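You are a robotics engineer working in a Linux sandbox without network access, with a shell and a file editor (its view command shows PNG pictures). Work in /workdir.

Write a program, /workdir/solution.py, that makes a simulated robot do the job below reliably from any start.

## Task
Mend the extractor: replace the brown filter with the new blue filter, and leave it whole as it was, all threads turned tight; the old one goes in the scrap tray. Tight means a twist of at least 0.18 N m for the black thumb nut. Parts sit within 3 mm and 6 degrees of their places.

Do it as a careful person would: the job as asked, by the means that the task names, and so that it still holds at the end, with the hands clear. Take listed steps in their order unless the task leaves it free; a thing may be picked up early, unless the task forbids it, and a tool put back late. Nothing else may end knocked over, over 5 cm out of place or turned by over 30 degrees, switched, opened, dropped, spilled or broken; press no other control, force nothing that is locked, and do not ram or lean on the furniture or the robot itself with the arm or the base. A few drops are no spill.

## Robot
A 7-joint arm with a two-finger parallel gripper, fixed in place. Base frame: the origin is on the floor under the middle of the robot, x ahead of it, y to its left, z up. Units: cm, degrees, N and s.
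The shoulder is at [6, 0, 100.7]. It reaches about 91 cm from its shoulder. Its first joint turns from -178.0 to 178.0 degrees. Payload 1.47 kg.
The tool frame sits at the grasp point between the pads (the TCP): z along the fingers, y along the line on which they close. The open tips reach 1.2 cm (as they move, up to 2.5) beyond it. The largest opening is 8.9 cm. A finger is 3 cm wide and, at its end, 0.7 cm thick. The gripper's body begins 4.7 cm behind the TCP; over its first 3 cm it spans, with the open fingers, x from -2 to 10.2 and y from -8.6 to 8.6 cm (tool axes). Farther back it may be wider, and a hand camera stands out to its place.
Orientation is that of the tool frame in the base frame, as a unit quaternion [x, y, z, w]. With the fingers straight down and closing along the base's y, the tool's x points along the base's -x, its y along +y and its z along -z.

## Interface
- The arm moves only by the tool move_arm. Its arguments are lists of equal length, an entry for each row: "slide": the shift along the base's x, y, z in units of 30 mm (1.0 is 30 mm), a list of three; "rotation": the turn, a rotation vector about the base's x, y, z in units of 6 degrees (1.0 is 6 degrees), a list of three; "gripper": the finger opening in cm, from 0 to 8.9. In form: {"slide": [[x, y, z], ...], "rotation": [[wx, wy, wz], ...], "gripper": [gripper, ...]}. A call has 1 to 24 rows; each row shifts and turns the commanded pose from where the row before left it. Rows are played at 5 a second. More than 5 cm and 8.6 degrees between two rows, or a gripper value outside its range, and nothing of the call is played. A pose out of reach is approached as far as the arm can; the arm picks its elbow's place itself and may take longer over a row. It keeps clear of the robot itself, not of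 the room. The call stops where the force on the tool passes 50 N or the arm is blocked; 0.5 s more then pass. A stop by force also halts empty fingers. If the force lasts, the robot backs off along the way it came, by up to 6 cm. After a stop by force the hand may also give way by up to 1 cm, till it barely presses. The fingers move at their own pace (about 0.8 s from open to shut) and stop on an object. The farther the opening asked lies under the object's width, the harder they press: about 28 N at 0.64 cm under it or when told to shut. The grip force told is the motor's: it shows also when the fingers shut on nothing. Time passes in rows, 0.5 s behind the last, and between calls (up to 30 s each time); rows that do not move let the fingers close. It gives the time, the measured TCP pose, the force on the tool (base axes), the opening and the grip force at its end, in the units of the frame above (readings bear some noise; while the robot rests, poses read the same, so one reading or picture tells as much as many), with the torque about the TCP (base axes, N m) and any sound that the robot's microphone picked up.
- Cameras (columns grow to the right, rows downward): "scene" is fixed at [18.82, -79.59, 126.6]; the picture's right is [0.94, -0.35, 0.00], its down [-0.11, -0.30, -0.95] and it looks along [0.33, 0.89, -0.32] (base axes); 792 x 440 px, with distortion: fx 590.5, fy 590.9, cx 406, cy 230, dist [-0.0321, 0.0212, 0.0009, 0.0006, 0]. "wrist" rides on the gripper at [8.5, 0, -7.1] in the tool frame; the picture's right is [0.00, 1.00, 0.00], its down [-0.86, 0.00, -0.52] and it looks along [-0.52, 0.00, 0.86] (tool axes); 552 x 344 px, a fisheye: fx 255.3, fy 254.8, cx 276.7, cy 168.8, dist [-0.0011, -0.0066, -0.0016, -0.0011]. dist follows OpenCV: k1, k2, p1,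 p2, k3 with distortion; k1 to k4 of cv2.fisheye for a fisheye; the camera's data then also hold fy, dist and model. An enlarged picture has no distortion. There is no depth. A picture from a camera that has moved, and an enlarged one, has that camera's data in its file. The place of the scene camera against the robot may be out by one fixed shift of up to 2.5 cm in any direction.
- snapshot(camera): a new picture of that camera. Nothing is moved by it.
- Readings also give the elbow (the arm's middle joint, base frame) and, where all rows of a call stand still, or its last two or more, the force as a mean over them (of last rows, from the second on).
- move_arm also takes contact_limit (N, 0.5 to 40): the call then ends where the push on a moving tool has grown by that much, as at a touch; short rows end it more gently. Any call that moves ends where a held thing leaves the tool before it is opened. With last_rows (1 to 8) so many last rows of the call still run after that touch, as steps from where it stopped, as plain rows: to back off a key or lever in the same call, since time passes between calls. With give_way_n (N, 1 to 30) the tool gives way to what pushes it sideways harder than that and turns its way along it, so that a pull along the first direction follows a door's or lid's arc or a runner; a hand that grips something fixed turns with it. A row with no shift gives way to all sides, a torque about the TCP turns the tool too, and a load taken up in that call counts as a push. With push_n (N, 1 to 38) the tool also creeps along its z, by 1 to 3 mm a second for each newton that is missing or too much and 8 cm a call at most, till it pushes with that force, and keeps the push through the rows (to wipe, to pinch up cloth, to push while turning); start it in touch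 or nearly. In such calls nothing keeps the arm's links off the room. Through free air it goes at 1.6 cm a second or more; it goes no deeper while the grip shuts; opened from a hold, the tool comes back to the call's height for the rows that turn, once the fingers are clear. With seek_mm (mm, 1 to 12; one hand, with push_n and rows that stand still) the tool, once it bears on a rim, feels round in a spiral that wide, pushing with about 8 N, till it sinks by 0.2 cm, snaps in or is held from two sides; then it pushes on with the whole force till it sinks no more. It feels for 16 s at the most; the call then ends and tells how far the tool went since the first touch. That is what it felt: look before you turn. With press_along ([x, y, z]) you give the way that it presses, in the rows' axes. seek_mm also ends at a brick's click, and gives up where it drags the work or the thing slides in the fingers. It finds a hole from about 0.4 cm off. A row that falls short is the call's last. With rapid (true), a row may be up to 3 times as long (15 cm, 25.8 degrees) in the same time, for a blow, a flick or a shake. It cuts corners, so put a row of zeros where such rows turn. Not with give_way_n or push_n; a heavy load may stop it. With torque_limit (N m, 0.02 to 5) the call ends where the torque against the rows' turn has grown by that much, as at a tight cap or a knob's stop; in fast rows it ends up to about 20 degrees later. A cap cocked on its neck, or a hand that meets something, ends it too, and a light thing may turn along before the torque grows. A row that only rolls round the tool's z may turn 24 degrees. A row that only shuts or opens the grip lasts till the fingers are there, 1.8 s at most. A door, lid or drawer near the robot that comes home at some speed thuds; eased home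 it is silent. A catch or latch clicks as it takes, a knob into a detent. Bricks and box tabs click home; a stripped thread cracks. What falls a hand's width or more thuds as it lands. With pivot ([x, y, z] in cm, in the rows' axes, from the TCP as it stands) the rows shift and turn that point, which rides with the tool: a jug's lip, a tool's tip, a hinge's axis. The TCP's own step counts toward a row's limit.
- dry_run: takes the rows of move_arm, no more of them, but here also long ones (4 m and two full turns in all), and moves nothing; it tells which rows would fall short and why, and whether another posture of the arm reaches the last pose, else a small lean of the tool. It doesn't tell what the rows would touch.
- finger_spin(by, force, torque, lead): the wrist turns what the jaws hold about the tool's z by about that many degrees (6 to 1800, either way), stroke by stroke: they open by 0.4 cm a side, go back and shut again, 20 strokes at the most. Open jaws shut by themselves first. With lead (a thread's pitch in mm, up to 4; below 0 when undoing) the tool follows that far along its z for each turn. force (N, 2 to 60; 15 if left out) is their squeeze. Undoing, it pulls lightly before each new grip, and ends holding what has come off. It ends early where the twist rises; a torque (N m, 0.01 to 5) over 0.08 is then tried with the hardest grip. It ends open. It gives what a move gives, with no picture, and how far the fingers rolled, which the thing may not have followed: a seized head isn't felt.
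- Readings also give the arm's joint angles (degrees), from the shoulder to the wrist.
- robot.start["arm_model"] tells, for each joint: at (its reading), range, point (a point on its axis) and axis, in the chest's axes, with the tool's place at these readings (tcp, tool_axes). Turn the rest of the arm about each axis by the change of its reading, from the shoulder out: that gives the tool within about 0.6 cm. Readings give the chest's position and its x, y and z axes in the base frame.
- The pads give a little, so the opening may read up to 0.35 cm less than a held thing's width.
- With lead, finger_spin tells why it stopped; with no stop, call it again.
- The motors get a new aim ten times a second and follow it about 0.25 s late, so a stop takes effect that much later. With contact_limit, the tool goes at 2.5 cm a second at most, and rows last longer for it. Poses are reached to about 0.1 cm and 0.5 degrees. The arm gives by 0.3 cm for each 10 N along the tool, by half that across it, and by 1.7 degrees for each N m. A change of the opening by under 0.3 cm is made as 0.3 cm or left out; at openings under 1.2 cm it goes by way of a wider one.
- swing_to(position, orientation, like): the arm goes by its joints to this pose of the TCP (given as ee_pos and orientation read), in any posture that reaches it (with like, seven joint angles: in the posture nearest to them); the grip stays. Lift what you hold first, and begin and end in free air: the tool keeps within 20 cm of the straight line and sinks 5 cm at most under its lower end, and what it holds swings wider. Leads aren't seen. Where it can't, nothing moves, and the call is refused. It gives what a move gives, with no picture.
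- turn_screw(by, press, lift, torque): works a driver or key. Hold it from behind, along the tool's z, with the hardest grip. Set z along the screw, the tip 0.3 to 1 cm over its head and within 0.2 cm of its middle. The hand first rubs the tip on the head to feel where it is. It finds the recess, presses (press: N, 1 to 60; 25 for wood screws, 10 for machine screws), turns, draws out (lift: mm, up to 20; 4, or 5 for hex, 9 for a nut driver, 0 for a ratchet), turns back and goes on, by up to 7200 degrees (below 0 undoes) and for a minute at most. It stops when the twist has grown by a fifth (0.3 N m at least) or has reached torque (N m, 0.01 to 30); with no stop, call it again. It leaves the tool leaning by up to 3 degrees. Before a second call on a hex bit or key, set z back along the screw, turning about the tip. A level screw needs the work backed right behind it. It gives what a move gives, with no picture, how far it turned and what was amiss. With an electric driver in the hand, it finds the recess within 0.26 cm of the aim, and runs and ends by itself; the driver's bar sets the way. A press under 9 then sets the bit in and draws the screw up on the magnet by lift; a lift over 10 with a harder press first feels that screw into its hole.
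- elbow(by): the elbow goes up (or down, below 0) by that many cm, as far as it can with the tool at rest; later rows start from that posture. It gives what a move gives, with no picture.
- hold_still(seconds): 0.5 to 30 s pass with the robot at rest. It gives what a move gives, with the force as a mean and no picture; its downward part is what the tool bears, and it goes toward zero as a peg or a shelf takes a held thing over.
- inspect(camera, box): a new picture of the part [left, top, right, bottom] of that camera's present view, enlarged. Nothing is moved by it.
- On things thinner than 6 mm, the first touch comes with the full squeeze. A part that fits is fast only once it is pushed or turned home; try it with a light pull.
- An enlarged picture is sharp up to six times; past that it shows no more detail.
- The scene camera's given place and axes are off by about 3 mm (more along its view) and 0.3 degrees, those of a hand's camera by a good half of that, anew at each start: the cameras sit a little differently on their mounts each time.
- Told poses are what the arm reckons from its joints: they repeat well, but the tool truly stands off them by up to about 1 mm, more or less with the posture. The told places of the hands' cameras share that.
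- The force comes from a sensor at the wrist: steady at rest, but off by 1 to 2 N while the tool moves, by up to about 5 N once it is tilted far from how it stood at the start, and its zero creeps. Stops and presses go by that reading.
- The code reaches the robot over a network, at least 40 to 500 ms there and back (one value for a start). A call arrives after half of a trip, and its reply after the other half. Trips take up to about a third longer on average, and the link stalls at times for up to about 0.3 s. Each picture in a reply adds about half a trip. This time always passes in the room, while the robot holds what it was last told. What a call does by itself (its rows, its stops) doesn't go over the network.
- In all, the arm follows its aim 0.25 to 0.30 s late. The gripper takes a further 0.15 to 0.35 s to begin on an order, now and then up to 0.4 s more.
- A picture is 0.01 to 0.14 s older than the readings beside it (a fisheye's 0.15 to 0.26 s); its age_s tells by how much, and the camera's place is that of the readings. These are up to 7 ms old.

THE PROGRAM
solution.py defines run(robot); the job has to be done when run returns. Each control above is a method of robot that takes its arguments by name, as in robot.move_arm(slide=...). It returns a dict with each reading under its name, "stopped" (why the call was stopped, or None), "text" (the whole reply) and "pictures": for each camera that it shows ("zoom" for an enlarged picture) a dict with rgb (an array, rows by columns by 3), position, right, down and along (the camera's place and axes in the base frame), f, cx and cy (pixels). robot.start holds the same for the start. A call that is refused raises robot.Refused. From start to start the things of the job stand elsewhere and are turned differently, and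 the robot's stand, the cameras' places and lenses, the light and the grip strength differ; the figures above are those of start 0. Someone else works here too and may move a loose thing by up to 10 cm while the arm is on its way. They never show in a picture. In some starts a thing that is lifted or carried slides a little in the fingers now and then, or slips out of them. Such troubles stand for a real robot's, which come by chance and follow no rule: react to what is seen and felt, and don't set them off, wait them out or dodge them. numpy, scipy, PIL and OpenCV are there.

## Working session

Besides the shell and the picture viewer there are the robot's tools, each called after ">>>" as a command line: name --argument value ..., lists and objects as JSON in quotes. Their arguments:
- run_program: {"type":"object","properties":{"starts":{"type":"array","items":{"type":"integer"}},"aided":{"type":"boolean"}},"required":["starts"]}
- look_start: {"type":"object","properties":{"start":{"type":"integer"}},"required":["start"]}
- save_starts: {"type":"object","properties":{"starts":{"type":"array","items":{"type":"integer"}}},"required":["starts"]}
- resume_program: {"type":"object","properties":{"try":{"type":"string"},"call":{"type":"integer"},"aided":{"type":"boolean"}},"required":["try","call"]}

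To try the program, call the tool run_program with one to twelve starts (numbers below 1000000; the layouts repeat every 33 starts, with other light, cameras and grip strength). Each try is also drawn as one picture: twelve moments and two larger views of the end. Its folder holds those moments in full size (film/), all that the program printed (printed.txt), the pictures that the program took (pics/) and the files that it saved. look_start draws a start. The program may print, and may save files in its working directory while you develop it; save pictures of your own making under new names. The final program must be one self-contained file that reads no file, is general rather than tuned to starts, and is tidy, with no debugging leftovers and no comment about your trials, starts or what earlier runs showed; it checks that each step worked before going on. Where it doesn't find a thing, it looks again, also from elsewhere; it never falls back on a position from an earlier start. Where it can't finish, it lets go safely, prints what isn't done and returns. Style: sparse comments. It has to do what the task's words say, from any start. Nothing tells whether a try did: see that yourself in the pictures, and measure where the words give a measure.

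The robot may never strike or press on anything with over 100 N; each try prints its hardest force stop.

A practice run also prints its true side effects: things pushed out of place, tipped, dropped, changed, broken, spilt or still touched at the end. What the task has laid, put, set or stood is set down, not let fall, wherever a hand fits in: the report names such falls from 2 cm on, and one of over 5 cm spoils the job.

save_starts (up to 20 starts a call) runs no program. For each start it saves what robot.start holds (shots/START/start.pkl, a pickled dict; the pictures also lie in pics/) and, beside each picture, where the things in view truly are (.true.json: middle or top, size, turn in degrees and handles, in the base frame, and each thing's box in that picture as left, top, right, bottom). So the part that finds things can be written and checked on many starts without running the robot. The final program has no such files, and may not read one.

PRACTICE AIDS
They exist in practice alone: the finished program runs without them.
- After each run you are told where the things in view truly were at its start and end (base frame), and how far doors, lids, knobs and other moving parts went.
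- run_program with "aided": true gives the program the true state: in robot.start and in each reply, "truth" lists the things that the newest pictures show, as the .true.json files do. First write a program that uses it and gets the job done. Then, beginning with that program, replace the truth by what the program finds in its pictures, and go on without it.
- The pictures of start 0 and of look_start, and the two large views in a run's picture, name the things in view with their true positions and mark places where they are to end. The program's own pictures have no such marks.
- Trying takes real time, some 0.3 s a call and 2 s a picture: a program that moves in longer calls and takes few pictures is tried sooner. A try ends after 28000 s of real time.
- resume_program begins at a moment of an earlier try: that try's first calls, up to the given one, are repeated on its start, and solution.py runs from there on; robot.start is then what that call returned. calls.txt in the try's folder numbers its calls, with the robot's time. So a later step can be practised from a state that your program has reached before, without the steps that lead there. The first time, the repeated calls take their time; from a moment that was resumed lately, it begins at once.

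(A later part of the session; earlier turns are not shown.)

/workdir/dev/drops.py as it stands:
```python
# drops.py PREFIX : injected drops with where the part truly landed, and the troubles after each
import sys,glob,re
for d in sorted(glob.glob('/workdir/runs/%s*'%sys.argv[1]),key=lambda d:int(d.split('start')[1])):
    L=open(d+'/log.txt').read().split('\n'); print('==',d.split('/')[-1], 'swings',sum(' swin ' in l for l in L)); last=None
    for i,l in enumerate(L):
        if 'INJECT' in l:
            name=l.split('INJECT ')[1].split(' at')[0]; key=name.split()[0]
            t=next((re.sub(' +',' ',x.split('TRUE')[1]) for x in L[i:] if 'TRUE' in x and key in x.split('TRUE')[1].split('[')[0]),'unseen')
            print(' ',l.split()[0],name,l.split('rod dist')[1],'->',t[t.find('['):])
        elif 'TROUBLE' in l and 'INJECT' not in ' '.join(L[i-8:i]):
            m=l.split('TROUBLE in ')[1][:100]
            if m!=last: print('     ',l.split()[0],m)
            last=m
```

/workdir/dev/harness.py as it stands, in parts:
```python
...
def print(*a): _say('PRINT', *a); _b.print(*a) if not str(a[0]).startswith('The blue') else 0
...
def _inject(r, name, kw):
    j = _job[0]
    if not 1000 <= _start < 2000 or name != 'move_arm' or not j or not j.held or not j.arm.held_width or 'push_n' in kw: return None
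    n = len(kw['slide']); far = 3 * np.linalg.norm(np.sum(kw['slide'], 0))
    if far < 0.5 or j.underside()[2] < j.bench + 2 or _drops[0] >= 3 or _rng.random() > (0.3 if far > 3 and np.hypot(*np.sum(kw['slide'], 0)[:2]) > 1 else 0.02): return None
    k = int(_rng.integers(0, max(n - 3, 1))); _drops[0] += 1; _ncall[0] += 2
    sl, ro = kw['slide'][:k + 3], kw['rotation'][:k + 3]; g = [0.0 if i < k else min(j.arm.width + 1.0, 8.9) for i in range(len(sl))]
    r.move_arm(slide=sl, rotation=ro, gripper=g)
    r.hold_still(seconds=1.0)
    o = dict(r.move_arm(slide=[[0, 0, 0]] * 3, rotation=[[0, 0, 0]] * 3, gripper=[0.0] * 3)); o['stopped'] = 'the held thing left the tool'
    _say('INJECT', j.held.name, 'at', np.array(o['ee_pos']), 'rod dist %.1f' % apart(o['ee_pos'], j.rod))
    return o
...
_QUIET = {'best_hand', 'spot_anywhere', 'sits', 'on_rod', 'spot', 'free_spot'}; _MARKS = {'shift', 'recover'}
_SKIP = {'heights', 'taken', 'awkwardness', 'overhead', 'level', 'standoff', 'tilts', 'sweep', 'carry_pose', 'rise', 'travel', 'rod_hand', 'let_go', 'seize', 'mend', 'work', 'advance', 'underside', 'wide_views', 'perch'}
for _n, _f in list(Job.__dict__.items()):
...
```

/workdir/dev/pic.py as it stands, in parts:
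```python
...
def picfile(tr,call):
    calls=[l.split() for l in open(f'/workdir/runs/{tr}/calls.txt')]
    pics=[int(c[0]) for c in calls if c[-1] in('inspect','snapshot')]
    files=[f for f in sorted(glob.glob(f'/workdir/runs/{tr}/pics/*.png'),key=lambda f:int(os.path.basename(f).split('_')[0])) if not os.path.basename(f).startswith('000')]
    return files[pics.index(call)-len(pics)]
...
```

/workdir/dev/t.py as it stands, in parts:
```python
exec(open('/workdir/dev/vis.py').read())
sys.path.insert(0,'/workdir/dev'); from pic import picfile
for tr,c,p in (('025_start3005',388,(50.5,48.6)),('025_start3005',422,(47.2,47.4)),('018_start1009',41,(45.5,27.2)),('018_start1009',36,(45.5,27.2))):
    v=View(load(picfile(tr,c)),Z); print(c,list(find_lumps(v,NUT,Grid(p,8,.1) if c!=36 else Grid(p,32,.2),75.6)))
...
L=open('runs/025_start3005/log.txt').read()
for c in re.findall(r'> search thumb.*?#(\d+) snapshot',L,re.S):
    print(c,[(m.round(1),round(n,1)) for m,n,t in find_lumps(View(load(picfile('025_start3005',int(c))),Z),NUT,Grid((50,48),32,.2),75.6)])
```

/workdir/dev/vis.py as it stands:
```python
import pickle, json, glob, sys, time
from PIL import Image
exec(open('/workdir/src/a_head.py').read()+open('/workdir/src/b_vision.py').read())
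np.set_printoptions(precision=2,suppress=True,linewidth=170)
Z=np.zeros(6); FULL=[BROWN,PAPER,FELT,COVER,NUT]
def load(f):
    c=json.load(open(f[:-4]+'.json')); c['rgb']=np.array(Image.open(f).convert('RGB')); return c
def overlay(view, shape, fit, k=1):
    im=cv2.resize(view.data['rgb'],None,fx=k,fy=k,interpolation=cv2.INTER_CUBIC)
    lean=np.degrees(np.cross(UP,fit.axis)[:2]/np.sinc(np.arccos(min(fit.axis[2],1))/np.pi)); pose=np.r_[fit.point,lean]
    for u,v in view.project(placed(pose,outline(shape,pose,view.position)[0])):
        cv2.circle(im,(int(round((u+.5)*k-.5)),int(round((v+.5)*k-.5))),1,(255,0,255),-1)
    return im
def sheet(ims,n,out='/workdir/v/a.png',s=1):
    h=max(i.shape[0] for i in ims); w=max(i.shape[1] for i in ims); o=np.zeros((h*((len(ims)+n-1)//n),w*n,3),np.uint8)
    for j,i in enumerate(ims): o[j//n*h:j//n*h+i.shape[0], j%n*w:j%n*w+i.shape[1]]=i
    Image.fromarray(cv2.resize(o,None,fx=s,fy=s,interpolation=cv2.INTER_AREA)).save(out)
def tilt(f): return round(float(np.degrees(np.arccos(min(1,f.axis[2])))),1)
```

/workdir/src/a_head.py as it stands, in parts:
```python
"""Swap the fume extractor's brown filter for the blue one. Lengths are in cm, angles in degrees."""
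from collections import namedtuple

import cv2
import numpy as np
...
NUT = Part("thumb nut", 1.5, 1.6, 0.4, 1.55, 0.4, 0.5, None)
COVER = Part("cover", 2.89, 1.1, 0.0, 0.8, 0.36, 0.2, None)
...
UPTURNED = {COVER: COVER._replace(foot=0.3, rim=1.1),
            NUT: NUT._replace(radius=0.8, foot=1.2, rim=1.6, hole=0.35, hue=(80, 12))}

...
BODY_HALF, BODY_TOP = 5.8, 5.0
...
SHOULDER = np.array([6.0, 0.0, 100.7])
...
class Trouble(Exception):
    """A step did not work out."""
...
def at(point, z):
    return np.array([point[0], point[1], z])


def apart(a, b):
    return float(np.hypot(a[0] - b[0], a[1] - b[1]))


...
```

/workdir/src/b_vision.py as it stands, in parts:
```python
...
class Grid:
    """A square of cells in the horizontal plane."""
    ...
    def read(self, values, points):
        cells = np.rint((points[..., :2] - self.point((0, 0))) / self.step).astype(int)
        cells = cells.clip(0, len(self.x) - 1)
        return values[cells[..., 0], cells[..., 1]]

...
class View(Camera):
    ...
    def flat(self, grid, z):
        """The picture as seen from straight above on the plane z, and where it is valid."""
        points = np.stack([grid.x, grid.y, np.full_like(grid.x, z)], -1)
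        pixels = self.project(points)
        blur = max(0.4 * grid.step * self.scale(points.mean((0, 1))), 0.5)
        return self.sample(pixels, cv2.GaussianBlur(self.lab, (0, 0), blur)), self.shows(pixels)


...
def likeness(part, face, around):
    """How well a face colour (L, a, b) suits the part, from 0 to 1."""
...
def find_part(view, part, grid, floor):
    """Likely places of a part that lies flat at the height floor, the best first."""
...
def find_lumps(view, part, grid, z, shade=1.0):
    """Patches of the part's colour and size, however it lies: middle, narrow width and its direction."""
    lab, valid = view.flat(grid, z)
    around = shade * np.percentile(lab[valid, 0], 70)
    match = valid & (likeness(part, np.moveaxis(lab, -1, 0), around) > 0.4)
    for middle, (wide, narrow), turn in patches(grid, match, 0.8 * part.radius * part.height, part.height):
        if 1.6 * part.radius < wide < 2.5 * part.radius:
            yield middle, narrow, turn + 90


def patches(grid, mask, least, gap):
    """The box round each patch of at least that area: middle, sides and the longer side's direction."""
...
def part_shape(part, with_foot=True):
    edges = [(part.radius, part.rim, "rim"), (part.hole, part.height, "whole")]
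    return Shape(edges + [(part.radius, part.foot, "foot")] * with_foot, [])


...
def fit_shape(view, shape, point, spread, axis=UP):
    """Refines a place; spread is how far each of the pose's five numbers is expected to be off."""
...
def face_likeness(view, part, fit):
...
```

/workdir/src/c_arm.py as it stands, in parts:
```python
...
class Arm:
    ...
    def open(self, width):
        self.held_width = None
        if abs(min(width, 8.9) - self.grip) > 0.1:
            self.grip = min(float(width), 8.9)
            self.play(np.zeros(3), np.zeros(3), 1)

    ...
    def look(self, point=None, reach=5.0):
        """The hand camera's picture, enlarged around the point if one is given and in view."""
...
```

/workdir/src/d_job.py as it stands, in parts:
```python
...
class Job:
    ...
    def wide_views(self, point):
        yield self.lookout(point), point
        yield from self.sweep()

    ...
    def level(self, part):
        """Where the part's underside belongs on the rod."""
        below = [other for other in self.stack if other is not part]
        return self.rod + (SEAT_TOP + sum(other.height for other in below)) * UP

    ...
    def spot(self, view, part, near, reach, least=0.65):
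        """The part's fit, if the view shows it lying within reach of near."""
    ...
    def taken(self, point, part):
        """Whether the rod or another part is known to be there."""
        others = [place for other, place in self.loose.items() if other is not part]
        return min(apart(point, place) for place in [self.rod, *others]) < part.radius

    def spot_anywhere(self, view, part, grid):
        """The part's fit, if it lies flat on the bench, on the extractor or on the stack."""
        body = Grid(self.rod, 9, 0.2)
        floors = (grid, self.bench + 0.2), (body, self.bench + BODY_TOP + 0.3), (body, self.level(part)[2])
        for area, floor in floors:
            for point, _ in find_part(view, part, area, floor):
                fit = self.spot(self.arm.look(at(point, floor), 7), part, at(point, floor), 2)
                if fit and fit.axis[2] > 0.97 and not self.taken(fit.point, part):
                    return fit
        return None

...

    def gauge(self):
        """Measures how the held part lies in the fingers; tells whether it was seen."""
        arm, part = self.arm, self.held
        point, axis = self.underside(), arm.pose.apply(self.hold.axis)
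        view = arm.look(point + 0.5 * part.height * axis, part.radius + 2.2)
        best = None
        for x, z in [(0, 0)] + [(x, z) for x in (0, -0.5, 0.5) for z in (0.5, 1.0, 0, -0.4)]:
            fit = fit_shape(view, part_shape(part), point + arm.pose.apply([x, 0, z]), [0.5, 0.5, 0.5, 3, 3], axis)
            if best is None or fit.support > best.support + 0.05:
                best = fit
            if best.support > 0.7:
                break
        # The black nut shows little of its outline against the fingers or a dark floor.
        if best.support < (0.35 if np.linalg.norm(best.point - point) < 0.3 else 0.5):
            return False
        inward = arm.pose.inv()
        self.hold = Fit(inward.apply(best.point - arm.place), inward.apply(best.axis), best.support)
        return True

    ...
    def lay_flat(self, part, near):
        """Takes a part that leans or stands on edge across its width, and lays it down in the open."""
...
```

>>> run_program --starts '[1020,1021,1022,1023,1024,1025,1026,1027]' --aided true

```text
start 1020: the program ran to its end; ended at 781 s after 705 calls; force stops 0; side effects: ex nut on the floor; picture: runs/026_start1020/film.png
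truly, at the start (base frame, cm): white fume extractor middle [42.7, 47.1, 81.3], turned -61.0 degrees; blue filter middle [49.8, 65.0, 75.7], turned -111.0 degrees; pleated paper filter middle [42.7, 47.1, 83.4], turned -61.0 degrees; green felt filter middle [42.7, 47.1, 85.4], turned -61.0 degrees; grey filter cover middle [42.7, 47.1, 86.7], turned -61.0 degrees; black thumb nut middle [42.7, 47.1, 88.1], turned -61.0 degrees; brown filter middle [42.7, 47.1, 80.9], turned -61.0 degrees; scrap tray top [48.0, 13.4, 74.4], turned -103.0 degrees
truly, at the end (base frame, cm): white fume extractor middle [42.7, 47.1, 81.3], turned -61.0 degrees; blue filter middle [49.8, 65.0, 75.7], turned -111.0 degrees; pleated paper filter middle [42.7, 47.1, 83.4], turned -61.0 degrees; green felt filter middle [42.7, 47.1, 85.4], turned -61.0 degrees; grey filter cover middle [42.7, 47.1, 86.7], turned -61.0 degrees; brown filter middle [42.7, 47.1, 80.9], turned -61.0 degrees; scrap tray top [48.0, 13.4, 74.4], turned -103.0 degrees; extractor leaflet middle [77.7, 30.7, 87.3], turned -108.0 degrees; scrap tray middle [48.0, 13.4, 75.2], turned -103.0 degrees
Stopped, because the hand did not get to [ 85.8  55.3 100.1]: out of reach. Not done: put the brown filter in the scrap tray; put the blue filter in its place on the rod; put the paper filter in its place on the rod; put the felt filter in its place on the rod; put the cover in its place on the rod; put the thumb nut in its place on the rod; tighten the nut.
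1020 calls 705 sim 781.3 done False troubles 11 ['776:the hand did not get to [ 85.8  55.3 100.1]: out of reach']

start 1021: the program ran to its end; ended at 857 s after 295 calls; force stops 0; side effects: none; picture: runs/026_start1021/film.png
truly, at the start (base frame, cm): white fume extractor middle [58.2, 45.5, 81.3], turned -97.0 degrees; blue filter middle [63.4, 63.1, 75.7], turned -59.0 degrees; pleated paper filter middle [58.2, 45.5, 83.4], turned -97.0 degrees; green felt filter middle [58.2, 45.5, 85.4], turned -97.0 degrees; grey filter cover middle [58.2, 45.5, 86.7], turned -97.0 degrees; black thumb nut middle [58.2, 45.5, 88.1], turned -97.0 degrees; brown filter middle [58.2, 45.5, 80.9], turned -97.0 degrees; scrap tray top [59.1, 13.2, 74.4], turned -88.0 degrees; scrap tray middle [59.1, 13.2, 75.2], turned -88.0 degrees
truly, at the end (base frame, cm): white fume extractor middle [58.2, 45.5, 81.3], turned -97.0 degrees; blue filter middle [58.2, 45.5, 80.9], turned -66.0 degrees; pleated paper filter middle [58.2, 45.4, 83.4], turned -87.0 degrees; green felt filter middle [58.1, 45.5, 85.4], turned -98.0 degrees; grey filter cover middle [58.1, 45.5, 86.7], turned -97.0 degrees; black thumb nut middle [58.2, 45.5, 88.1], turned 75.0 degrees; brown filter middle [59.0, 13.2, 75.7], turned -124.0 degrees; scrap tray top [59.1, 13.2, 74.4], turned -88.0 degrees; scrap tray middle [59.1, 13.2, 75.2], turned -88.0 degrees
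1021 calls 295 sim 856.8 done True troubles 3 ['581:the part slipped out of the fingers']

start 1022: the program ran to its end; ended at 840 s after 290 calls; force stops 0; side effects: none; picture: runs/026_start1022/film.png
truly, at the start (base frame, cm): white fume extractor middle [48.1, 22.6, 81.3], turned -44.0 degrees; blue filter middle [48.8, 51.2, 75.7], turned -61.0 degrees; pleated paper filter middle [48.1, 22.6, 83.4], turned -44.0 degrees; green felt filter middle [48.1, 22.6, 85.4], turned -44.0 degrees; grey filter cover middle [48.1, 22.6, 86.7], turned -44.0 degrees; black thumb nut middle [48.1, 22.6, 88.1], turned -44.0 degrees; brown filter middle [48.1, 22.6, 80.9], turned -44.0 degrees; scrap tray top [50.9, 0.2, 74.4], turned -74.0 degrees; scrap tray middle [50.9, 0.2, 75.2], turned -74.0 degrees
truly, at the end (base frame, cm): white fume extractor middle [48.6, 22.4, 81.3], turned 10.0 degrees; blue filter middle [48.6, 22.4, 80.9], turned -98.0 degrees; pleated paper filter middle [48.7, 22.4, 83.4], turned 13.0 degrees; green felt filter middle [48.6, 22.4, 85.4], turned 9.0 degrees; grey filter cover middle [48.6, 22.4, 86.7], turned 9.0 degrees; black thumb nut middle [48.6, 22.4, 88.1], turned -25.0 degrees; brown filter middle [50.9, 0.4, 75.7], turned -8.0 degrees; scrap tray top [50.9, 0.2, 74.4], turned -74.0 degrees; scrap tray middle [50.9, 0.2, 75.2], turned -74.0 degrees; extractor leaflet middle [83.0, 14.2, 87.3], turned -89.0 degrees
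1022 calls 290 sim 839.7 done True troubles 3 ['488:the part slipped out of the fingers']

start 1023: the program ran to its end; ended at 908 s after 302 calls; force stops 0; side effects: none; picture: runs/026_start1023/film.png
truly, at the start (base frame, cm): white fume extractor middle [57.5, 25.5, 81.3], turned -56.0 degrees; blue filter middle [49.8, 61.9, 75.7], turned -83.0 degrees; pleated paper filter middle [57.5, 25.5, 83.4], turned -56.0 degrees; green felt filter middle [57.5, 25.5, 85.4], turned -56.0 degrees; grey filter cover middle [57.5, 25.5, 86.7], turned -56.0 degrees; black thumb nut middle [57.5, 25.5, 88.1], turned -56.0 degrees; brown filter middle [57.5, 25.5, 80.9], turned -56.0 degrees; scrap tray top [53.8, 4.7, 74.4], turned -107.0 degrees
truly, at the end (base frame, cm): white fume extractor middle [57.5, 25.5, 81.3], turned -56.0 degrees; blue filter middle [57.5, 25.5, 80.9], turned -112.0 degrees; pleated paper filter middle [57.5, 25.5, 83.4], turned -56.0 degrees; green felt filter middle [57.5, 25.5, 85.4], turned -55.0 degrees; grey filter cover middle [57.5, 25.5, 86.7], turned -55.0 degrees; black thumb nut middle [57.5, 25.5, 88.1], turned 24.0 degrees; brown filter middle [53.9, 4.7, 75.7], turned -77.0 degrees; scrap tray top [53.8, 4.7, 74.4], turned -107.0 degrees; scrap tray middle [53.8, 4.7, 75.2], turned -107.0 degrees; extractor leaflet middle [83.7, 29.6, 87.3], turned -73.0 degrees
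1023 calls 302 sim 908.2 done True troubles 1 ['583:the part slipped out of the fingers']

start 1024: the program ran to its end; ended at 829 s after 299 calls; force stops 0; side effects: ex clogged was dropped, not set down; picture: runs/026_start1024/film.png
truly, at the start (base frame, cm): white fume extractor middle [57.9, 22.4, 81.3], turned -89.0 degrees; blue filter middle [49.1, 46.2, 75.7], turned -106.0 degrees; pleated paper filter middle [57.9, 22.4, 83.4], turned -89.0 degrees; green felt filter middle [57.9, 22.4, 85.4], turned -89.0 degrees; grey filter cover middle [57.9, 22.4, 86.7], turned -89.0 degrees; black thumb nut middle [57.9, 22.4, 88.1], turned -89.0 degrees; brown filter middle [57.9, 22.4, 80.9], turned -89.0 degrees; scrap tray top [49.8, -2.3, 74.4], turned -99.0 degrees; spares tray middle [49.1, 46.2, 74.6], turned -106.0 degrees
truly, at the end (base frame, cm): white fume extractor middle [57.9, 22.4, 81.3], turned -89.0 degrees; blue filter middle [57.9, 22.5, 80.9], turned -130.0 degrees; pleated paper filter middle [58.0, 22.5, 83.4], turned -82.0 degrees; green felt filter middle [57.9, 22.4, 85.4], turned -2.0 degrees; grey filter cover middle [57.9, 22.4, 86.7], turned -88.0 degrees; black thumb nut middle [57.9, 22.4, 88.1], turned 63.0 degrees; brown filter middle [49.8, -2.1, 75.7], turned 148.0 degrees; scrap tray top [49.8, -2.3, 74.4], turned -99.0 degrees; scrap tray middle [49.8, -2.3, 75.2], turned -99.0 degrees
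1024 calls 299 sim 829.3 done True troubles 4 ['535:the part slipped out of the fingers']

start 1025: the program ran to its end; ended at 736 s after 243 calls; force stops 0; side effects: none; picture: runs/026_start1025/film.png
truly, at the start (base frame, cm): white fume extractor middle [49.7, 30.2, 81.3], turned -84.0 degrees; blue filter middle [49.6, 64.6, 75.7], turned -114.0 degrees; pleated paper filter middle [49.7, 30.2, 83.4], turned -84.0 degrees; green felt filter middle [49.7, 30.2, 85.4], turned -84.0 degrees; grey filter cover middle [49.7, 30.2, 86.7], turned -84.0 degrees; black thumb nut middle [49.7, 30.2, 88.1], turned -84.0 degrees; brown filter middle [49.7, 30.2, 80.9], turned -84.0 degrees; scrap tray top [45.6, 10.7, 74.4], turned -74.0 degrees; scrap tray middle [45.6, 10.7, 75.2], turned -74.0 degrees
truly, at the end (base frame, cm): white fume extractor middle [49.7, 30.2, 81.3], turned -84.0 degrees; blue filter middle [49.7, 30.3, 80.9], turned -136.0 degrees; pleated paper filter middle [49.7, 30.3, 83.4], turned -87.0 degrees; green felt filter middle [49.7, 30.2, 85.4], turned -84.0 degrees; grey filter cover middle [49.7, 30.2, 86.7], turned -88.0 degrees; black thumb nut middle [49.7, 30.2, 88.1], turned 66.0 degrees; brown filter middle [45.6, 10.9, 75.7], turned -153.0 degrees; scrap tray top [45.6, 10.7, 74.4], turned -74.0 degrees; scrap tray middle [45.6, 10.7, 75.2], turned -74.0 degrees; extractor leaflet middle [78.0, 33.9, 87.3], turned -90.0 degrees
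1025 calls 243 sim 736.4 done True troubles 3 ['294:the part slipped out of the fingers']

start 1026: the program ran to its end; ended at 879 s after 275 calls; force stops 0; side effects: none; picture: runs/026_start1026/film.png
truly, at the start (base frame, cm): white fume extractor middle [48.6, 37.7, 81.3], turned -122.0 degrees; blue filter middle [49.3, 67.4, 75.7], turned -94.0 degrees; pleated paper filter middle [48.6, 37.7, 83.4], turned -122.0 degrees; green felt filter middle [48.6, 37.7, 85.4], turned -122.0 degrees; grey filter cover middle [48.6, 37.7, 86.7], turned -122.0 degrees; black thumb nut middle [48.6, 37.7, 88.1], turned -122.0 degrees; brown filter middle [48.6, 37.7, 80.9], turned -122.0 degrees; scrap tray top [54.1, 18.8, 74.4], turned -90.0 degrees; scrap tray middle [54.1, 18.8, 75.2], turned -90.0 degrees
truly, at the end (base frame, cm): white fume extractor middle [48.6, 37.7, 81.3], turned -122.0 degrees; blue filter middle [48.6, 37.7, 80.9], turned -110.0 degrees; pleated paper filter middle [48.6, 37.7, 83.4], turned -125.0 degrees; green felt filter middle [48.7, 37.7, 85.4], turned -126.0 degrees; grey filter cover middle [48.7, 37.7, 86.7], turned 178.0 degrees; black thumb nut middle [48.6, 37.7, 88.1], turned 176.0 degrees; brown filter middle [54.2, 18.9, 75.7], turned -143.0 degrees; scrap tray top [54.1, 18.8, 74.4], turned -90.0 degrees; scrap tray middle [54.1, 18.8, 75.2], turned -90.0 degrees; extractor leaflet middle [80.4, 34.5, 87.3], turned -96.0 degrees
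1026 calls 275 sim 879.1 done True troubles 3 ['607:the part slipped out of the fingers']

start 1027: the program ran to its end; ended at 880 s after 1050 calls; force stops 0; side effects: none; picture: runs/026_start1027/film.png
truly, at the start (base frame, cm): white fume extractor middle [48.1, 41.4, 81.3], turned -146.0 degrees; blue filter middle [52.9, 62.6, 75.7], turned -81.0 degrees; pleated paper filter middle [48.1, 41.4, 83.4], turned -146.0 degrees; green felt filter middle [48.1, 41.4, 85.4], turned -146.0 degrees; grey filter cover middle [48.1, 41.4, 86.7], turned -146.0 degrees; black thumb nut middle [48.1, 41.4, 88.1], turned -146.0 degrees; brown filter middle [48.1, 41.4, 80.9], turned -146.0 degrees; scrap tray top [55.3, 7.8, 74.4], turned -95.0 degrees; scrap tray middle [55.3, 7.8, 75.2], turned -95.0 degrees
truly, at the end (base frame, cm): white fume extractor middle [48.1, 41.4, 81.3], turned -146.0 degrees; blue filter middle [52.9, 62.6, 75.7], turned -81.0 degrees; pleated paper filter middle [48.1, 41.4, 83.4], turned -146.0 degrees; green felt filter middle [48.1, 41.4, 85.4], turned -146.0 degrees; grey filter cover middle [48.1, 41.4, 86.7], turned -146.0 degrees; black thumb nut middle [44.8, 18.0, 74.8], turned 155.0 degrees; brown filter middle [48.1, 41.4, 80.9], turned -146.0 degrees; scrap tray top [55.3, 7.8, 74.4], turned -95.0 degrees
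Stopped, because the thumb nut was not found. Not done: put the brown filter in the scrap tray; put the blue filter in its place on the rod; put the paper filter in its place on the rod; put the felt filter in its place on the rod; put the cover in its place on the rod; put the thumb nut in its place on the rod; tighten the nut.
1027 calls 1050 sim 880.0 done False troubles 11 ['876:the thumb nut was not found']
```

```bash
cd /workdir && python3 dev/drops.py 026 | cut -c1-130 | head -60; grep "TRUE white" runs/026_start1022/log.txt | cut -c1-110; grep "fing \|TEXT" runs/026_start1022/log.txt | tail -8 | cut -c1-260
```

```text
== 026_start1020 swings 11
  222.9 thumb nut  17.5 -> [19.3 90. 0.8] yaw 9.0 tilt 0
      282.0 lay_flat the hand did not get to [ 85.8  55.2 100.1]: out of reach
      443.9 lay_flat the hand did not get to [ 85.8  55.1 100.1]: out of reach
      498.3 lay_flat the hand did not get to [ 85.8  55.2 100.1]: out of reach
      610.0 lay_flat the hand did not get to [ 86.   55.3 100.1]: out of reach
      665.6 lay_flat the hand did not get to [ 85.7  55.2 100.1]: out of reach
      721.1 lay_flat the hand did not get to [ 85.8  55.2 100.1]: out of reach
      776.7 lay_flat the hand did not get to [ 85.8  55.3 100.1]: out of reach
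== 026_start1021 swings 1
  239.8 thumb nut  14.0 -> [55.7 35.5 74.8] yaw -92.0 tilt 0
  299.0 felt filter  19.6 -> [50.2 32.2 74.8] yaw -103.0 tilt 0
  574.8 thumb nut  3.7 -> [57.1 40.9 79.8] yaw -35.0 tilt 0
== 026_start1022 swings 1
  228.3 thumb nut  0.1 -> [48.1 22.6 88.7] yaw 104.0 tilt 0
  382.4 paper filter  0.1 -> [48.6 22.4 83.4] yaw 12.0 tilt 0
  483.4 blue filter  12.5 -> [45.7 37.6 75.3] yaw -81.0 tilt 0
== 026_start1023 swings 1
  577.0 thumb nut  8.9 -> [52. 35.7 74.8] yaw 90.0 tilt 180
== 026_start1024 swings 1
      288.1 set_down the part slipped out of the fingers
  352.8 brown filter  25.9 -> [ 47.8 -20.9 75.3] yaw 114.0 tilt 180
  503.2 felt filter  17.5 -> [60.4 1.3 74.8] yaw -86.0 tilt 0
  529.9 felt filter  8.0 -> [59.2 11.4 74.8] yaw -83.0 tilt 0
== 026_start1025 swings 1
  231.1 thumb nut  14.5 -> [48.2 42.1 74.8] yaw 110.0 tilt 0
  261.3 cover  21.0 -> [41.5 49.4 74.5] yaw -66.0 tilt 0
  288.0 felt filter  31.6 -> [58.1 3.5 74.8] yaw -115.0 tilt 0
== 026_start1026 swings 1
  241.7 thumb nut  16.2 -> [44.7 49.1 74.8] yaw -107.0 tilt 0
  481.1 paper filter  24.0 -> [38.5 16. 75.2] yaw -141.0 tilt 0
  602.0 cover  8.3 -> [40.8 28.9 74.5] yaw -134.0 tilt 0
== 026_start1027 swings 1
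  235.1 thumb nut  17.9 -> [44.8 18. 74.8] yaw 155.0 tilt 180
      304.1 search the thumb nut was not found
   0.0       TRUE white fume extractor [48.1 22.6 81.3] yaw -44.0 tilt 0
 275.7             TRUE white fume extractor [48.6 22.4 81.3] yaw 10.0 tilt 0
 718.4       #279 fing {'by': 1800, 'force': 25, 'lead': 1.0, 'torque': 0.3} [48.68 22.33 90.67] y-123 t0.0 F [0.2, -0.4, -0.3] Tz 0.02 w 4.43 j3/7 4.6 149.9 
 718.4            TEXT ['mean force: [0.04, -0.36, -0.31]', 'wrist_torque: [0.03, 0.01, 0.02]', 'finger_force: 0.1', 'fingers rolled: 1050.0', 'strokes: 7']
 782.7       #280 fing {'by': 1800, 'force': 25, 'lead': 1.0, 'torque': 0.3} [48.73 22.38 90.44] y-123 t-0.0 F [-0.4, -0.6, 0.0] Tz 0.02 w 4.43 j3/7 5.3 150.0 
 782.7            TEXT ['mean force: [-0.26, -0.55, -0.37]', 'wrist_torque: [0.07, -0.06, 0.02]', 'finger_force: 0.0', 'fingers rolled: 900.0', 'strokes: 6']
 818.2       #281 fing {'by': 1800, 'force': 25, 'lead': 1.0, 'torque': 0.3} [48.67 22.31 90.35] y51 t-0.6 F [0.0, -0.4, -0.3] Tz 0.02 w 4.43 j3/7 15.0 -21.8 STOP the twist at the wrist rose to the torque asked for
 818.2            TEXT ['mean force: [-0.06, -0.43, -0.23]', 'wrist_torque: [0.04, -0.02, 0.02]', 'finger_force: 0.0', 'fingers rolled: 232.0', 'strokes: 4', 'stopped: the twist at the wrist rose to the torque asked for']
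 830.5       #282 fing {'by': 45, 'force': 25, 'lead': 1.0, 'torque': 0.3} [48.67 22.34 90.35] y49 t-0.5 F [0.0, -0.6, -0.6] Tz 0.02 w 4.43 j3/7 14.9 -20.3 STOP the twist at the wrist rose to the torque asked for
 830.5            TEXT ['mean force: [0.06, -0.44, -0.43]', 'wrist_torque: [0.06, -0.02, 0.02]', 'finger_force: 0.1', 'fingers rolled: 0.0', 'strokes: 2', 'stopped: the twist at the wrist rose to the torque asked for']
```

```bash
cd /workdir && awk '$1>=218 && $1<=290' runs/026_start1022/log.txt | grep -v "fit_shape\|face_like\|best_hand\|rod \[" | cut -c1-230 | head -50; echo; awk '$1>=350 && $1<=400' runs/026_start1024/log.txt | grep "> \|TRUE brown\|STOP\|TROUBLE" | cut -c1-150 | head -40
```

```text
 227.1       #27 fing {'by': -1800, 'force': 25, 'lead': -1.0} [48.11 22.63 91.59] y179 t0.5 F [0.0, 0.0, 0.0] Tz 0.0 w 2.89 j3/7 21.6 -148.5 STOP it has come off its thread and is still held
 227.1            TEXT ['wrist_torque: [-0.02, -0.01, 0.0]', 'finger_force: 27.8', 'fingers rolled: -720.0', 'strokes: 5', 'stopped: it has come off its thread and is still held']
 227.1             TRUE black thumb nut [48.1 22.6 89.2] yaw 104.0 tilt 1
 228.3     #28 move  [48.1  22.63 91.58] y179 t0.5 F [0.1, -0.2, -0.3] Tz 0.01 w 2.89 j3/7 21.6 -148.5 
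 228.3     > lift_clear
 228.3       INJECT thumb nut at [48.11 22.65 92.54] rod dist 0.1
 232.8       #31 move {'contact_limit': 10} [48.11 22.65 92.54] y179 t0.5 F [0.4, 0.1, 0.0] Tz 0.0 w 0.0 j3/7 21.7 -148.7 STOP the held thing left the tool
 232.8             TRUE black thumb nut [48.1 22.6 88.7] yaw 104.0 tilt 0
 232.8     ! TROUBLE in lift_clear the part slipped out of the fingers
 232.8 > recover
 234.6   #32 move  [48.1  22.65 92.54] y179 t0.5 F [0.2, -0.1, 0.1] Tz 0.0 w 4.67 j3/7 21.7 -148.7 
 235.6   #33 move  [48.14 22.65 94.2 ] y179 t0.5 F [0.0, 0.1, 0.0] Tz 0.01 w 4.67 j3/7 21.7 -149.1 
 238.0   #34 move  [48.17 22.63 94.2 ] y29 t-0.9 F [0.0, 0.0, 0.0] Tz 0.0 w 4.67 j3/7 16.7 0.0 
 238.0   > measure_rod 28.27 20
 239.6     #35 move  [48.19 22.69 94.2 ] y29 t20.1 F [-0.1, -0.3, 0.0] Tz 0.02 w 4.67 j3/7 16.1 -3.2 
 239.6     #36 inspect {'box': [184, 96, 365, 276]}
 239.6   < on_rod Fit([48.21 22.67 87.98] lean 0.4 sup 1.00) 
 239.6   < sits False 
 239.6 > shift thumb nut park
 239.6   > take_off thumb nut
 239.6     > reach_onto_rod thumb nut
 239.6       > measure_rod 28.25 0
 241.3         #37 move  [48.23 22.71 94.15] y28 t0.1 F [0.1, 0.2, -0.1] Tz 0.0 w 4.67 j3/7 16.8 0.9 
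 241.3         #38 inspect {'box': [179, 45, 372, 239]}
 241.3       < on_rod Fit([48.17 22.65 88.  ] lean 0.6 sup 1.00) 
 241.3       < sits False 
 241.3       > reach_for thumb nut [48.22 22.66 88.  ] 28.25 0
 242.6         #39 move  [48.21 22.71 94.14] y28 t0.0 F [0.2, 0.0, -0.2] Tz -0.01 w 4.67 j3/7 16.8 0.9 
 244.8         #40 move {'contact_limit': 3.5} [48.26 22.58 90.94] y28 t0.0 F [0.1, -0.1, 0.1] Tz 0.0 w 4.67 j3/7 16.7 1.4 
 244.8       < reach_for True 
 244.8     > unscrew
 275.7       #41 fing {'by': -1800, 'force': 25, 'lead': -1.0} [47.93 22.28 91.65] y-167 t-0.2 F [0.0, 0.1, -0.4] Tz 0.02 w 2.92 j3/7 23.5 -162.5 STOP it has come off its thread and is still held
 275.7            TEXT ['wrist_torque: [-0.03, 0.0, 0.02]', 'finger_force: 27.6', 'fingers rolled: -341.0', 'strokes: 4', 'stopped: it has come off its thread and is still held']
 275.7             TRUE white fume extractor [48.6 22.4 81.3] yaw 10.0 tilt 0
 275.7             TRUE pleated paper filter [48.6 22.4 83.4] yaw 9.0 tilt 0
 275.7             TRUE green felt filter [48.6 22.4 85.4] yaw 9.0 tilt 0
 275.7             TRUE grey filter cover [48.6 22.4 86.7] yaw 9.0 tilt 0
 275.7             TRUE black thumb nut [48.7 22.5 89.4] yaw 176.0 tilt 0
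 275.7             TRUE brown filter [48.6 22.4 80.9] yaw 9.0 tilt 0
 276.9     #42 move  [47.92 22.28 91.63] y-167 t-0.2 F [0.0, 0.0, -0.3] Tz 0.0 w 2.92 j3/7 23.5 -162.5 
 276.9     > lift_clear
 278.1       #43 move {'contact_limit': 10} [47.91 22.25 92.51] y-167 t-0.2 F [0.4, 0.3, -0.1] Tz 0.01 w 2.92 j3/7 23.5 -162.8 
 278.1             TRUE black thumb nut [48.7 22.5 90.3] yaw 176.0 tilt 0
 280.7       #44 move  [47.92 22.25 92.52] y30 t-0.1 F [-0.1, 0.1, 0.0] Tz 0.0 w 2.92 j3/7 17.9 -0.8 
 280.7             TRUE black thumb nut [47.2 21.9 90.3] yaw 14.0 tilt 1
 280.7       > gauge
 280.7         #45 inspect {'box': [198, 144, 350, 296]}
 280.7       < gauge True 
 280.7         hold [-0.85 -0.07  2.95] [-0.01 -0.   -1.  ] world [47.15 21.86 89.57]
 280.7   > park thumb nut

 351.6             TRUE brown filter [57.9 22.4 90.7] yaw -89.0 tilt 0
 351.6       > gauge
 351.6   > scrap brown filter
 351.6     > set_down [49.7  -2.29 74.51]
 352.8             TRUE brown filter [57.9 22.5 92.2] yaw -89.0 tilt 0
 359.2       #104 move  [49.58 -2.2  94.15] y-33 t36.0 F [0.3, 0.2, 0.3] Tz -0.03 w 0.0 j3/7 25.3 64.1 STOP the held thing left the tool
 359.2             TRUE brown filter [ 47.8 -20.9  75.3] yaw 114.0 tilt 180
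 359.2     ! TROUBLE in set_down the part slipped out of the fingers
 359.2 > recover
 362.8   > search brown filter
 362.8     > lookout [49.58 -2.2  74.11]
 364.8 > shift brown filter scrap
 364.8   > find_scrap_tray
 364.8     > lookout [49.7  -2.29]
 364.8   > pick_up brown filter
 364.8     > hover brown filter [36 40 45 50 55 60] []
 373.5     > reach_for brown filter [ 47.68 -21.07  74.09] -6.76 36
 380.1           TRUE brown filter [ 47.8 -21.1  75.3] yaw 114.0 tilt 180
 381.6           TRUE brown filter [ 47.8 -21.1  79.3] yaw 114.0 tilt 180
 381.6     > gauge
 381.6   > scrap brown filter
 381.6     > set_down [49.78 -2.27 74.51]
 384.0             TRUE brown filter [ 47.7 -21.   92.3] yaw 114.0 tilt 180
 386.2             TRUE brown filter [49.8 -2.1 92.3] yaw 148.0 tilt 180
 387.1             TRUE brown filter [49.8 -2.1 92.4] yaw 148.0 tilt 180
 388.7             TRUE brown filter [49.8 -2.1 85.3] yaw 148.0 tilt 180
 391.8             TRUE brown filter [49.8 -2.1 79.7] yaw 148.0 tilt 180
 391.8       > gauge
 394.2             TRUE brown filter [49.8 -2.1 76.5] yaw 148.0 tilt 180
 396.1       #128 move {'contact_limit': 3} [49.71 -2.23 77.46] y27 t36.0 F [0.2, 0.8, 0.5] Tz -0.03 w 5.52 j3/7 -59.3 -127.9 STOP row 7: contact
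 396.1             TRUE brown filter [49.8 -2.1 75.7] yaw 148.0 tilt 180
 399.3     > check_scrapped
 399.3       > find_scrap_tray
 399.3         > lookout [49.78 -2.27]
```

```bash
cd /workdir && awk '$1>=236 && $1<=305' runs/026_start1027/log.txt | grep "snapshot\|lay_flat\|TRUE black" | cut -c1-110 | head -24; cat > dev/t2.py <<'EOF'
exec(open('/workdir/dev/vis.py').read())
sys.path.insert(0,'/workdir/dev'); from pic import picfile
import re
tr,P=sys.argv[1],np.array(eval(sys.argv[2])); L=open(f'runs/{tr}/log.txt').read(); L=L[L.index('> search'):]; ims=[]
for c in re.findall(r'#(\d+) snapshot',L)[:4]:
    v=View(load(picfile(tr,int(c))),Z); g=Grid(P,32,.2); lab,valid=v.flat(g,75.6); l=np.percentile(lab[valid,0],70)
    m=valid&(likeness(NUT,np.moveaxis(lab,-1,0),l)>0.4)
    ims+=[cv2.resize((cv2.cvtColor(lab,cv2.COLOR_Lab2RGB)*255).astype(np.uint8)[130:190,130:190],None,fx=3,fy=3),cv2.resize(np.dstack([m*255]*3).astype(np.uint8)[130:190,130:190],None,fx=3,fy=3)]
    print(c,round(l),[(p.round(1),np.round(s,1)) for p,s,t in patches(g,m,1,1.6) if apart(p,P)<4])
sheet(ims,8)
EOF
python3 dev/t2.py 026_start1027 "(44.8,18)"
```

```text
 239.9             TRUE black thumb nut [44.8 18.  74.8] yaw 155.0 tilt 180
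 244.9       #38 snapshot {}
 248.3     #45 snapshot {}
 252.9     #53 snapshot {}
 257.4     #60 snapshot {}
 261.3     #66 snapshot {}
 265.3     #70 snapshot {}
 269.5     #77 snapshot {}
 273.6     #83 snapshot {}
 277.1     #89 snapshot {}
 281.1     #95 snapshot {}
 285.9     #103 snapshot {}
 290.2     #110 snapshot {}
 293.4     #114 snapshot {}
 296.8     #120 snapshot {}
 300.6     #127 snapshot {}
 304.1     #133 snapshot {}
38 69 []
45 62 []
53 60 [(array([45.1, 18.2]), array([3.8, 3.3]))]
60 65 []
```

View /workdir/v/a.png

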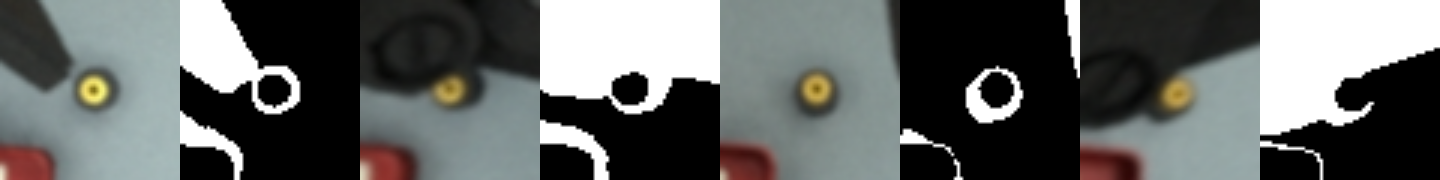

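```bash
cd /workdir && sed -i 's/hole=0.35, hue=(80, 12))/hole=0.35, hue=(86, 15))/' src/a_head.py && cat > dev/t2.py <<'EOF'
exec(open('/workdir/dev/vis.py').read())
sys.path.insert(0,'/workdir/dev'); from pic import picfile
import re
T=UPTURNED[NUT]
for tr,P in (('026_start1027',(44.8,18)),('018_start1009',(45.5,27.1)),('018_start1008',(45.7,36))):
  L=open(f'runs/{tr}/log.txt').read(); L=L[L.index('> search'):]; z=79.2 if '1008' in tr else 74.2
  for c in re.findall(r'#(\d+) snapshot',L)[:4 if '1009' not in tr else 1]:
    v=View(load(picfile(tr,int(c))),Z); g=Grid(P,32,.2)
    print(tr,c,[(p.round(1),round(s,2)) for p,s in find_part(v,T,g,z)],'|',[(m.round(1),round(n,1)) for m,n,t in find_lumps(v,T,g,z+1.6)])
v=View(load(picfile('018_start1009',41)),Z); p=find_part(v,T,Grid((45,27),5,.12),74.2)[0][0]; f=fit_shape(v,part_shape(T),at(p,74.2),[1,1,.3,3,3]); print(f,face_likeness(v,T,f))
EOF
python3 dev/t2.py
```

```text
026_start1027 38 [(array([44.8, 18.2]), 0.61)] | [(array([28.5, 26.3]), 1.8), (array([44.7, 18.2]), 1.8)]
026_start1027 45 [(array([44.8, 18. ]), 0.8)] | [(array([23.2, 49.7]), 0.6)]
026_start1027 53 [(array([44.8, 18.4]), 0.93)] | [(array([44.8, 18.4]), 2.0)]
026_start1027 60 [(array([45. , 18.2]), 0.9)] | []
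018_start1009 36 [] | []
018_start1008 44 [] | [(array([30.6, 33.8]), 1.8)]
018_start1008 50 [(array([45.7, 36.4]), 0.6)] | []
018_start1008 58 [] | []
018_start1008 66 [] | []
Fit(point=array([45.58, 27.16, 74.18]), axis=array([0., 0., 1.]), support=np.float64(0.5)) 0.9228102564811707
```

```bash
cd /workdir && python3 - <<'EOF'
def sub(f, a, b):
    s = open(f).read(); assert s.count(a) == 1, (f, a, s.count(a)); open(f, 'w').write(s.replace(a, b))
H, V, A, J = 'src/a_head.py', 'src/b_vision.py', 'src/c_arm.py', 'src/d_job.py'
sub(V, "wide < 2.5 * part.radius:", "wide < 2.7 * part.radius:")
s = open(J).read()
a, b = s.index("    def spot_anywhere(self"), s.index("    def gauge(self):")
s = s[:a] + '''    def was_clear(self, point):
        """Whether the point is within reach and nothing tall stood there at first."""
        return apart(point, SHOULDER) < 72 and self.map.read(self.tall, point) < 3

    def spot_anywhere(self, view, part, grid):
        """The part's fit, if it lies flat on the bench, on the extractor or on the stack."""
        body = Grid(self.rod, 9, 0.2)
        floors = (grid, self.bench + 0.2), (body, self.bench + BODY_TOP + 0.3), (body, self.level(part)[2])
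        sides = [(part, 0.65), (UPTURNED[NUT], 0.45)] if part is NUT else [(part, 0.65)]
        for (side, least), (area, floor) in product(sides, floors):
            for point, _ in find_part(view, side, area, floor):
                if not self.taken(point, part) and (side is part or self.was_clear(point)):
                    fit = self.spot(self.arm.look(at(point, floor), 7), side, at(point, floor), 2, least)
                    if fit and fit.axis[2] > 0.97 and not self.taken(fit.point, part):
                        return fit
        return None

    def search(self, part):
        """Looks for a loose part around its last place, then all over the bench."""
        for view, middle in self.wide_views(self.loose[part]):
            grid = Grid(middle, 32, 0.2)
            fit = self.spot_anywhere(view, part, grid)
            if fit:
                self.loose[part] = fit.point
                return
            # The grey cover can't be told by its colour, and the black nut only on the bare bench.
            for point, _, _ in find_lumps(view, part, grid, self.bench + part.height):
                told = part.hue or (part is NUT and self.map.read(self.bare, point))
                if told and self.was_clear(point) and not self.taken(point, part) and self.lay_flat(part, point):
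                    return
        raise Trouble(f"the {part.name} was not found")

''' + s[b:]
open(J, 'w').write(s)
sub(H, "from collections import namedtuple\n", "from collections import namedtuple\nfrom itertools import product\n")
EOF
sed -i "s/_SKIP = {'heights', 'taken',/_SKIP = {'heights', 'taken', 'was_clear',/" dev/harness.py
python3 - <<'EOF'
s=open('/workdir/dev/harness.py').read()
s=s.replace("    n = len(kw['slide']); far","    if _start >= 1500 and j.held not in (NUT, COVER): return None\n    n = len(kw['slide']); far").replace("(0.3 if far > 3","((0.3 if _start < 1500 else 0.6) if far > 3")
open('/workdir/dev/harness.py','w').write(s)
EOF
dev/build.sh dev; awk 'length>120{print FILENAME": "FNR": "length}' src/*.py
```

```text
(no output)
```

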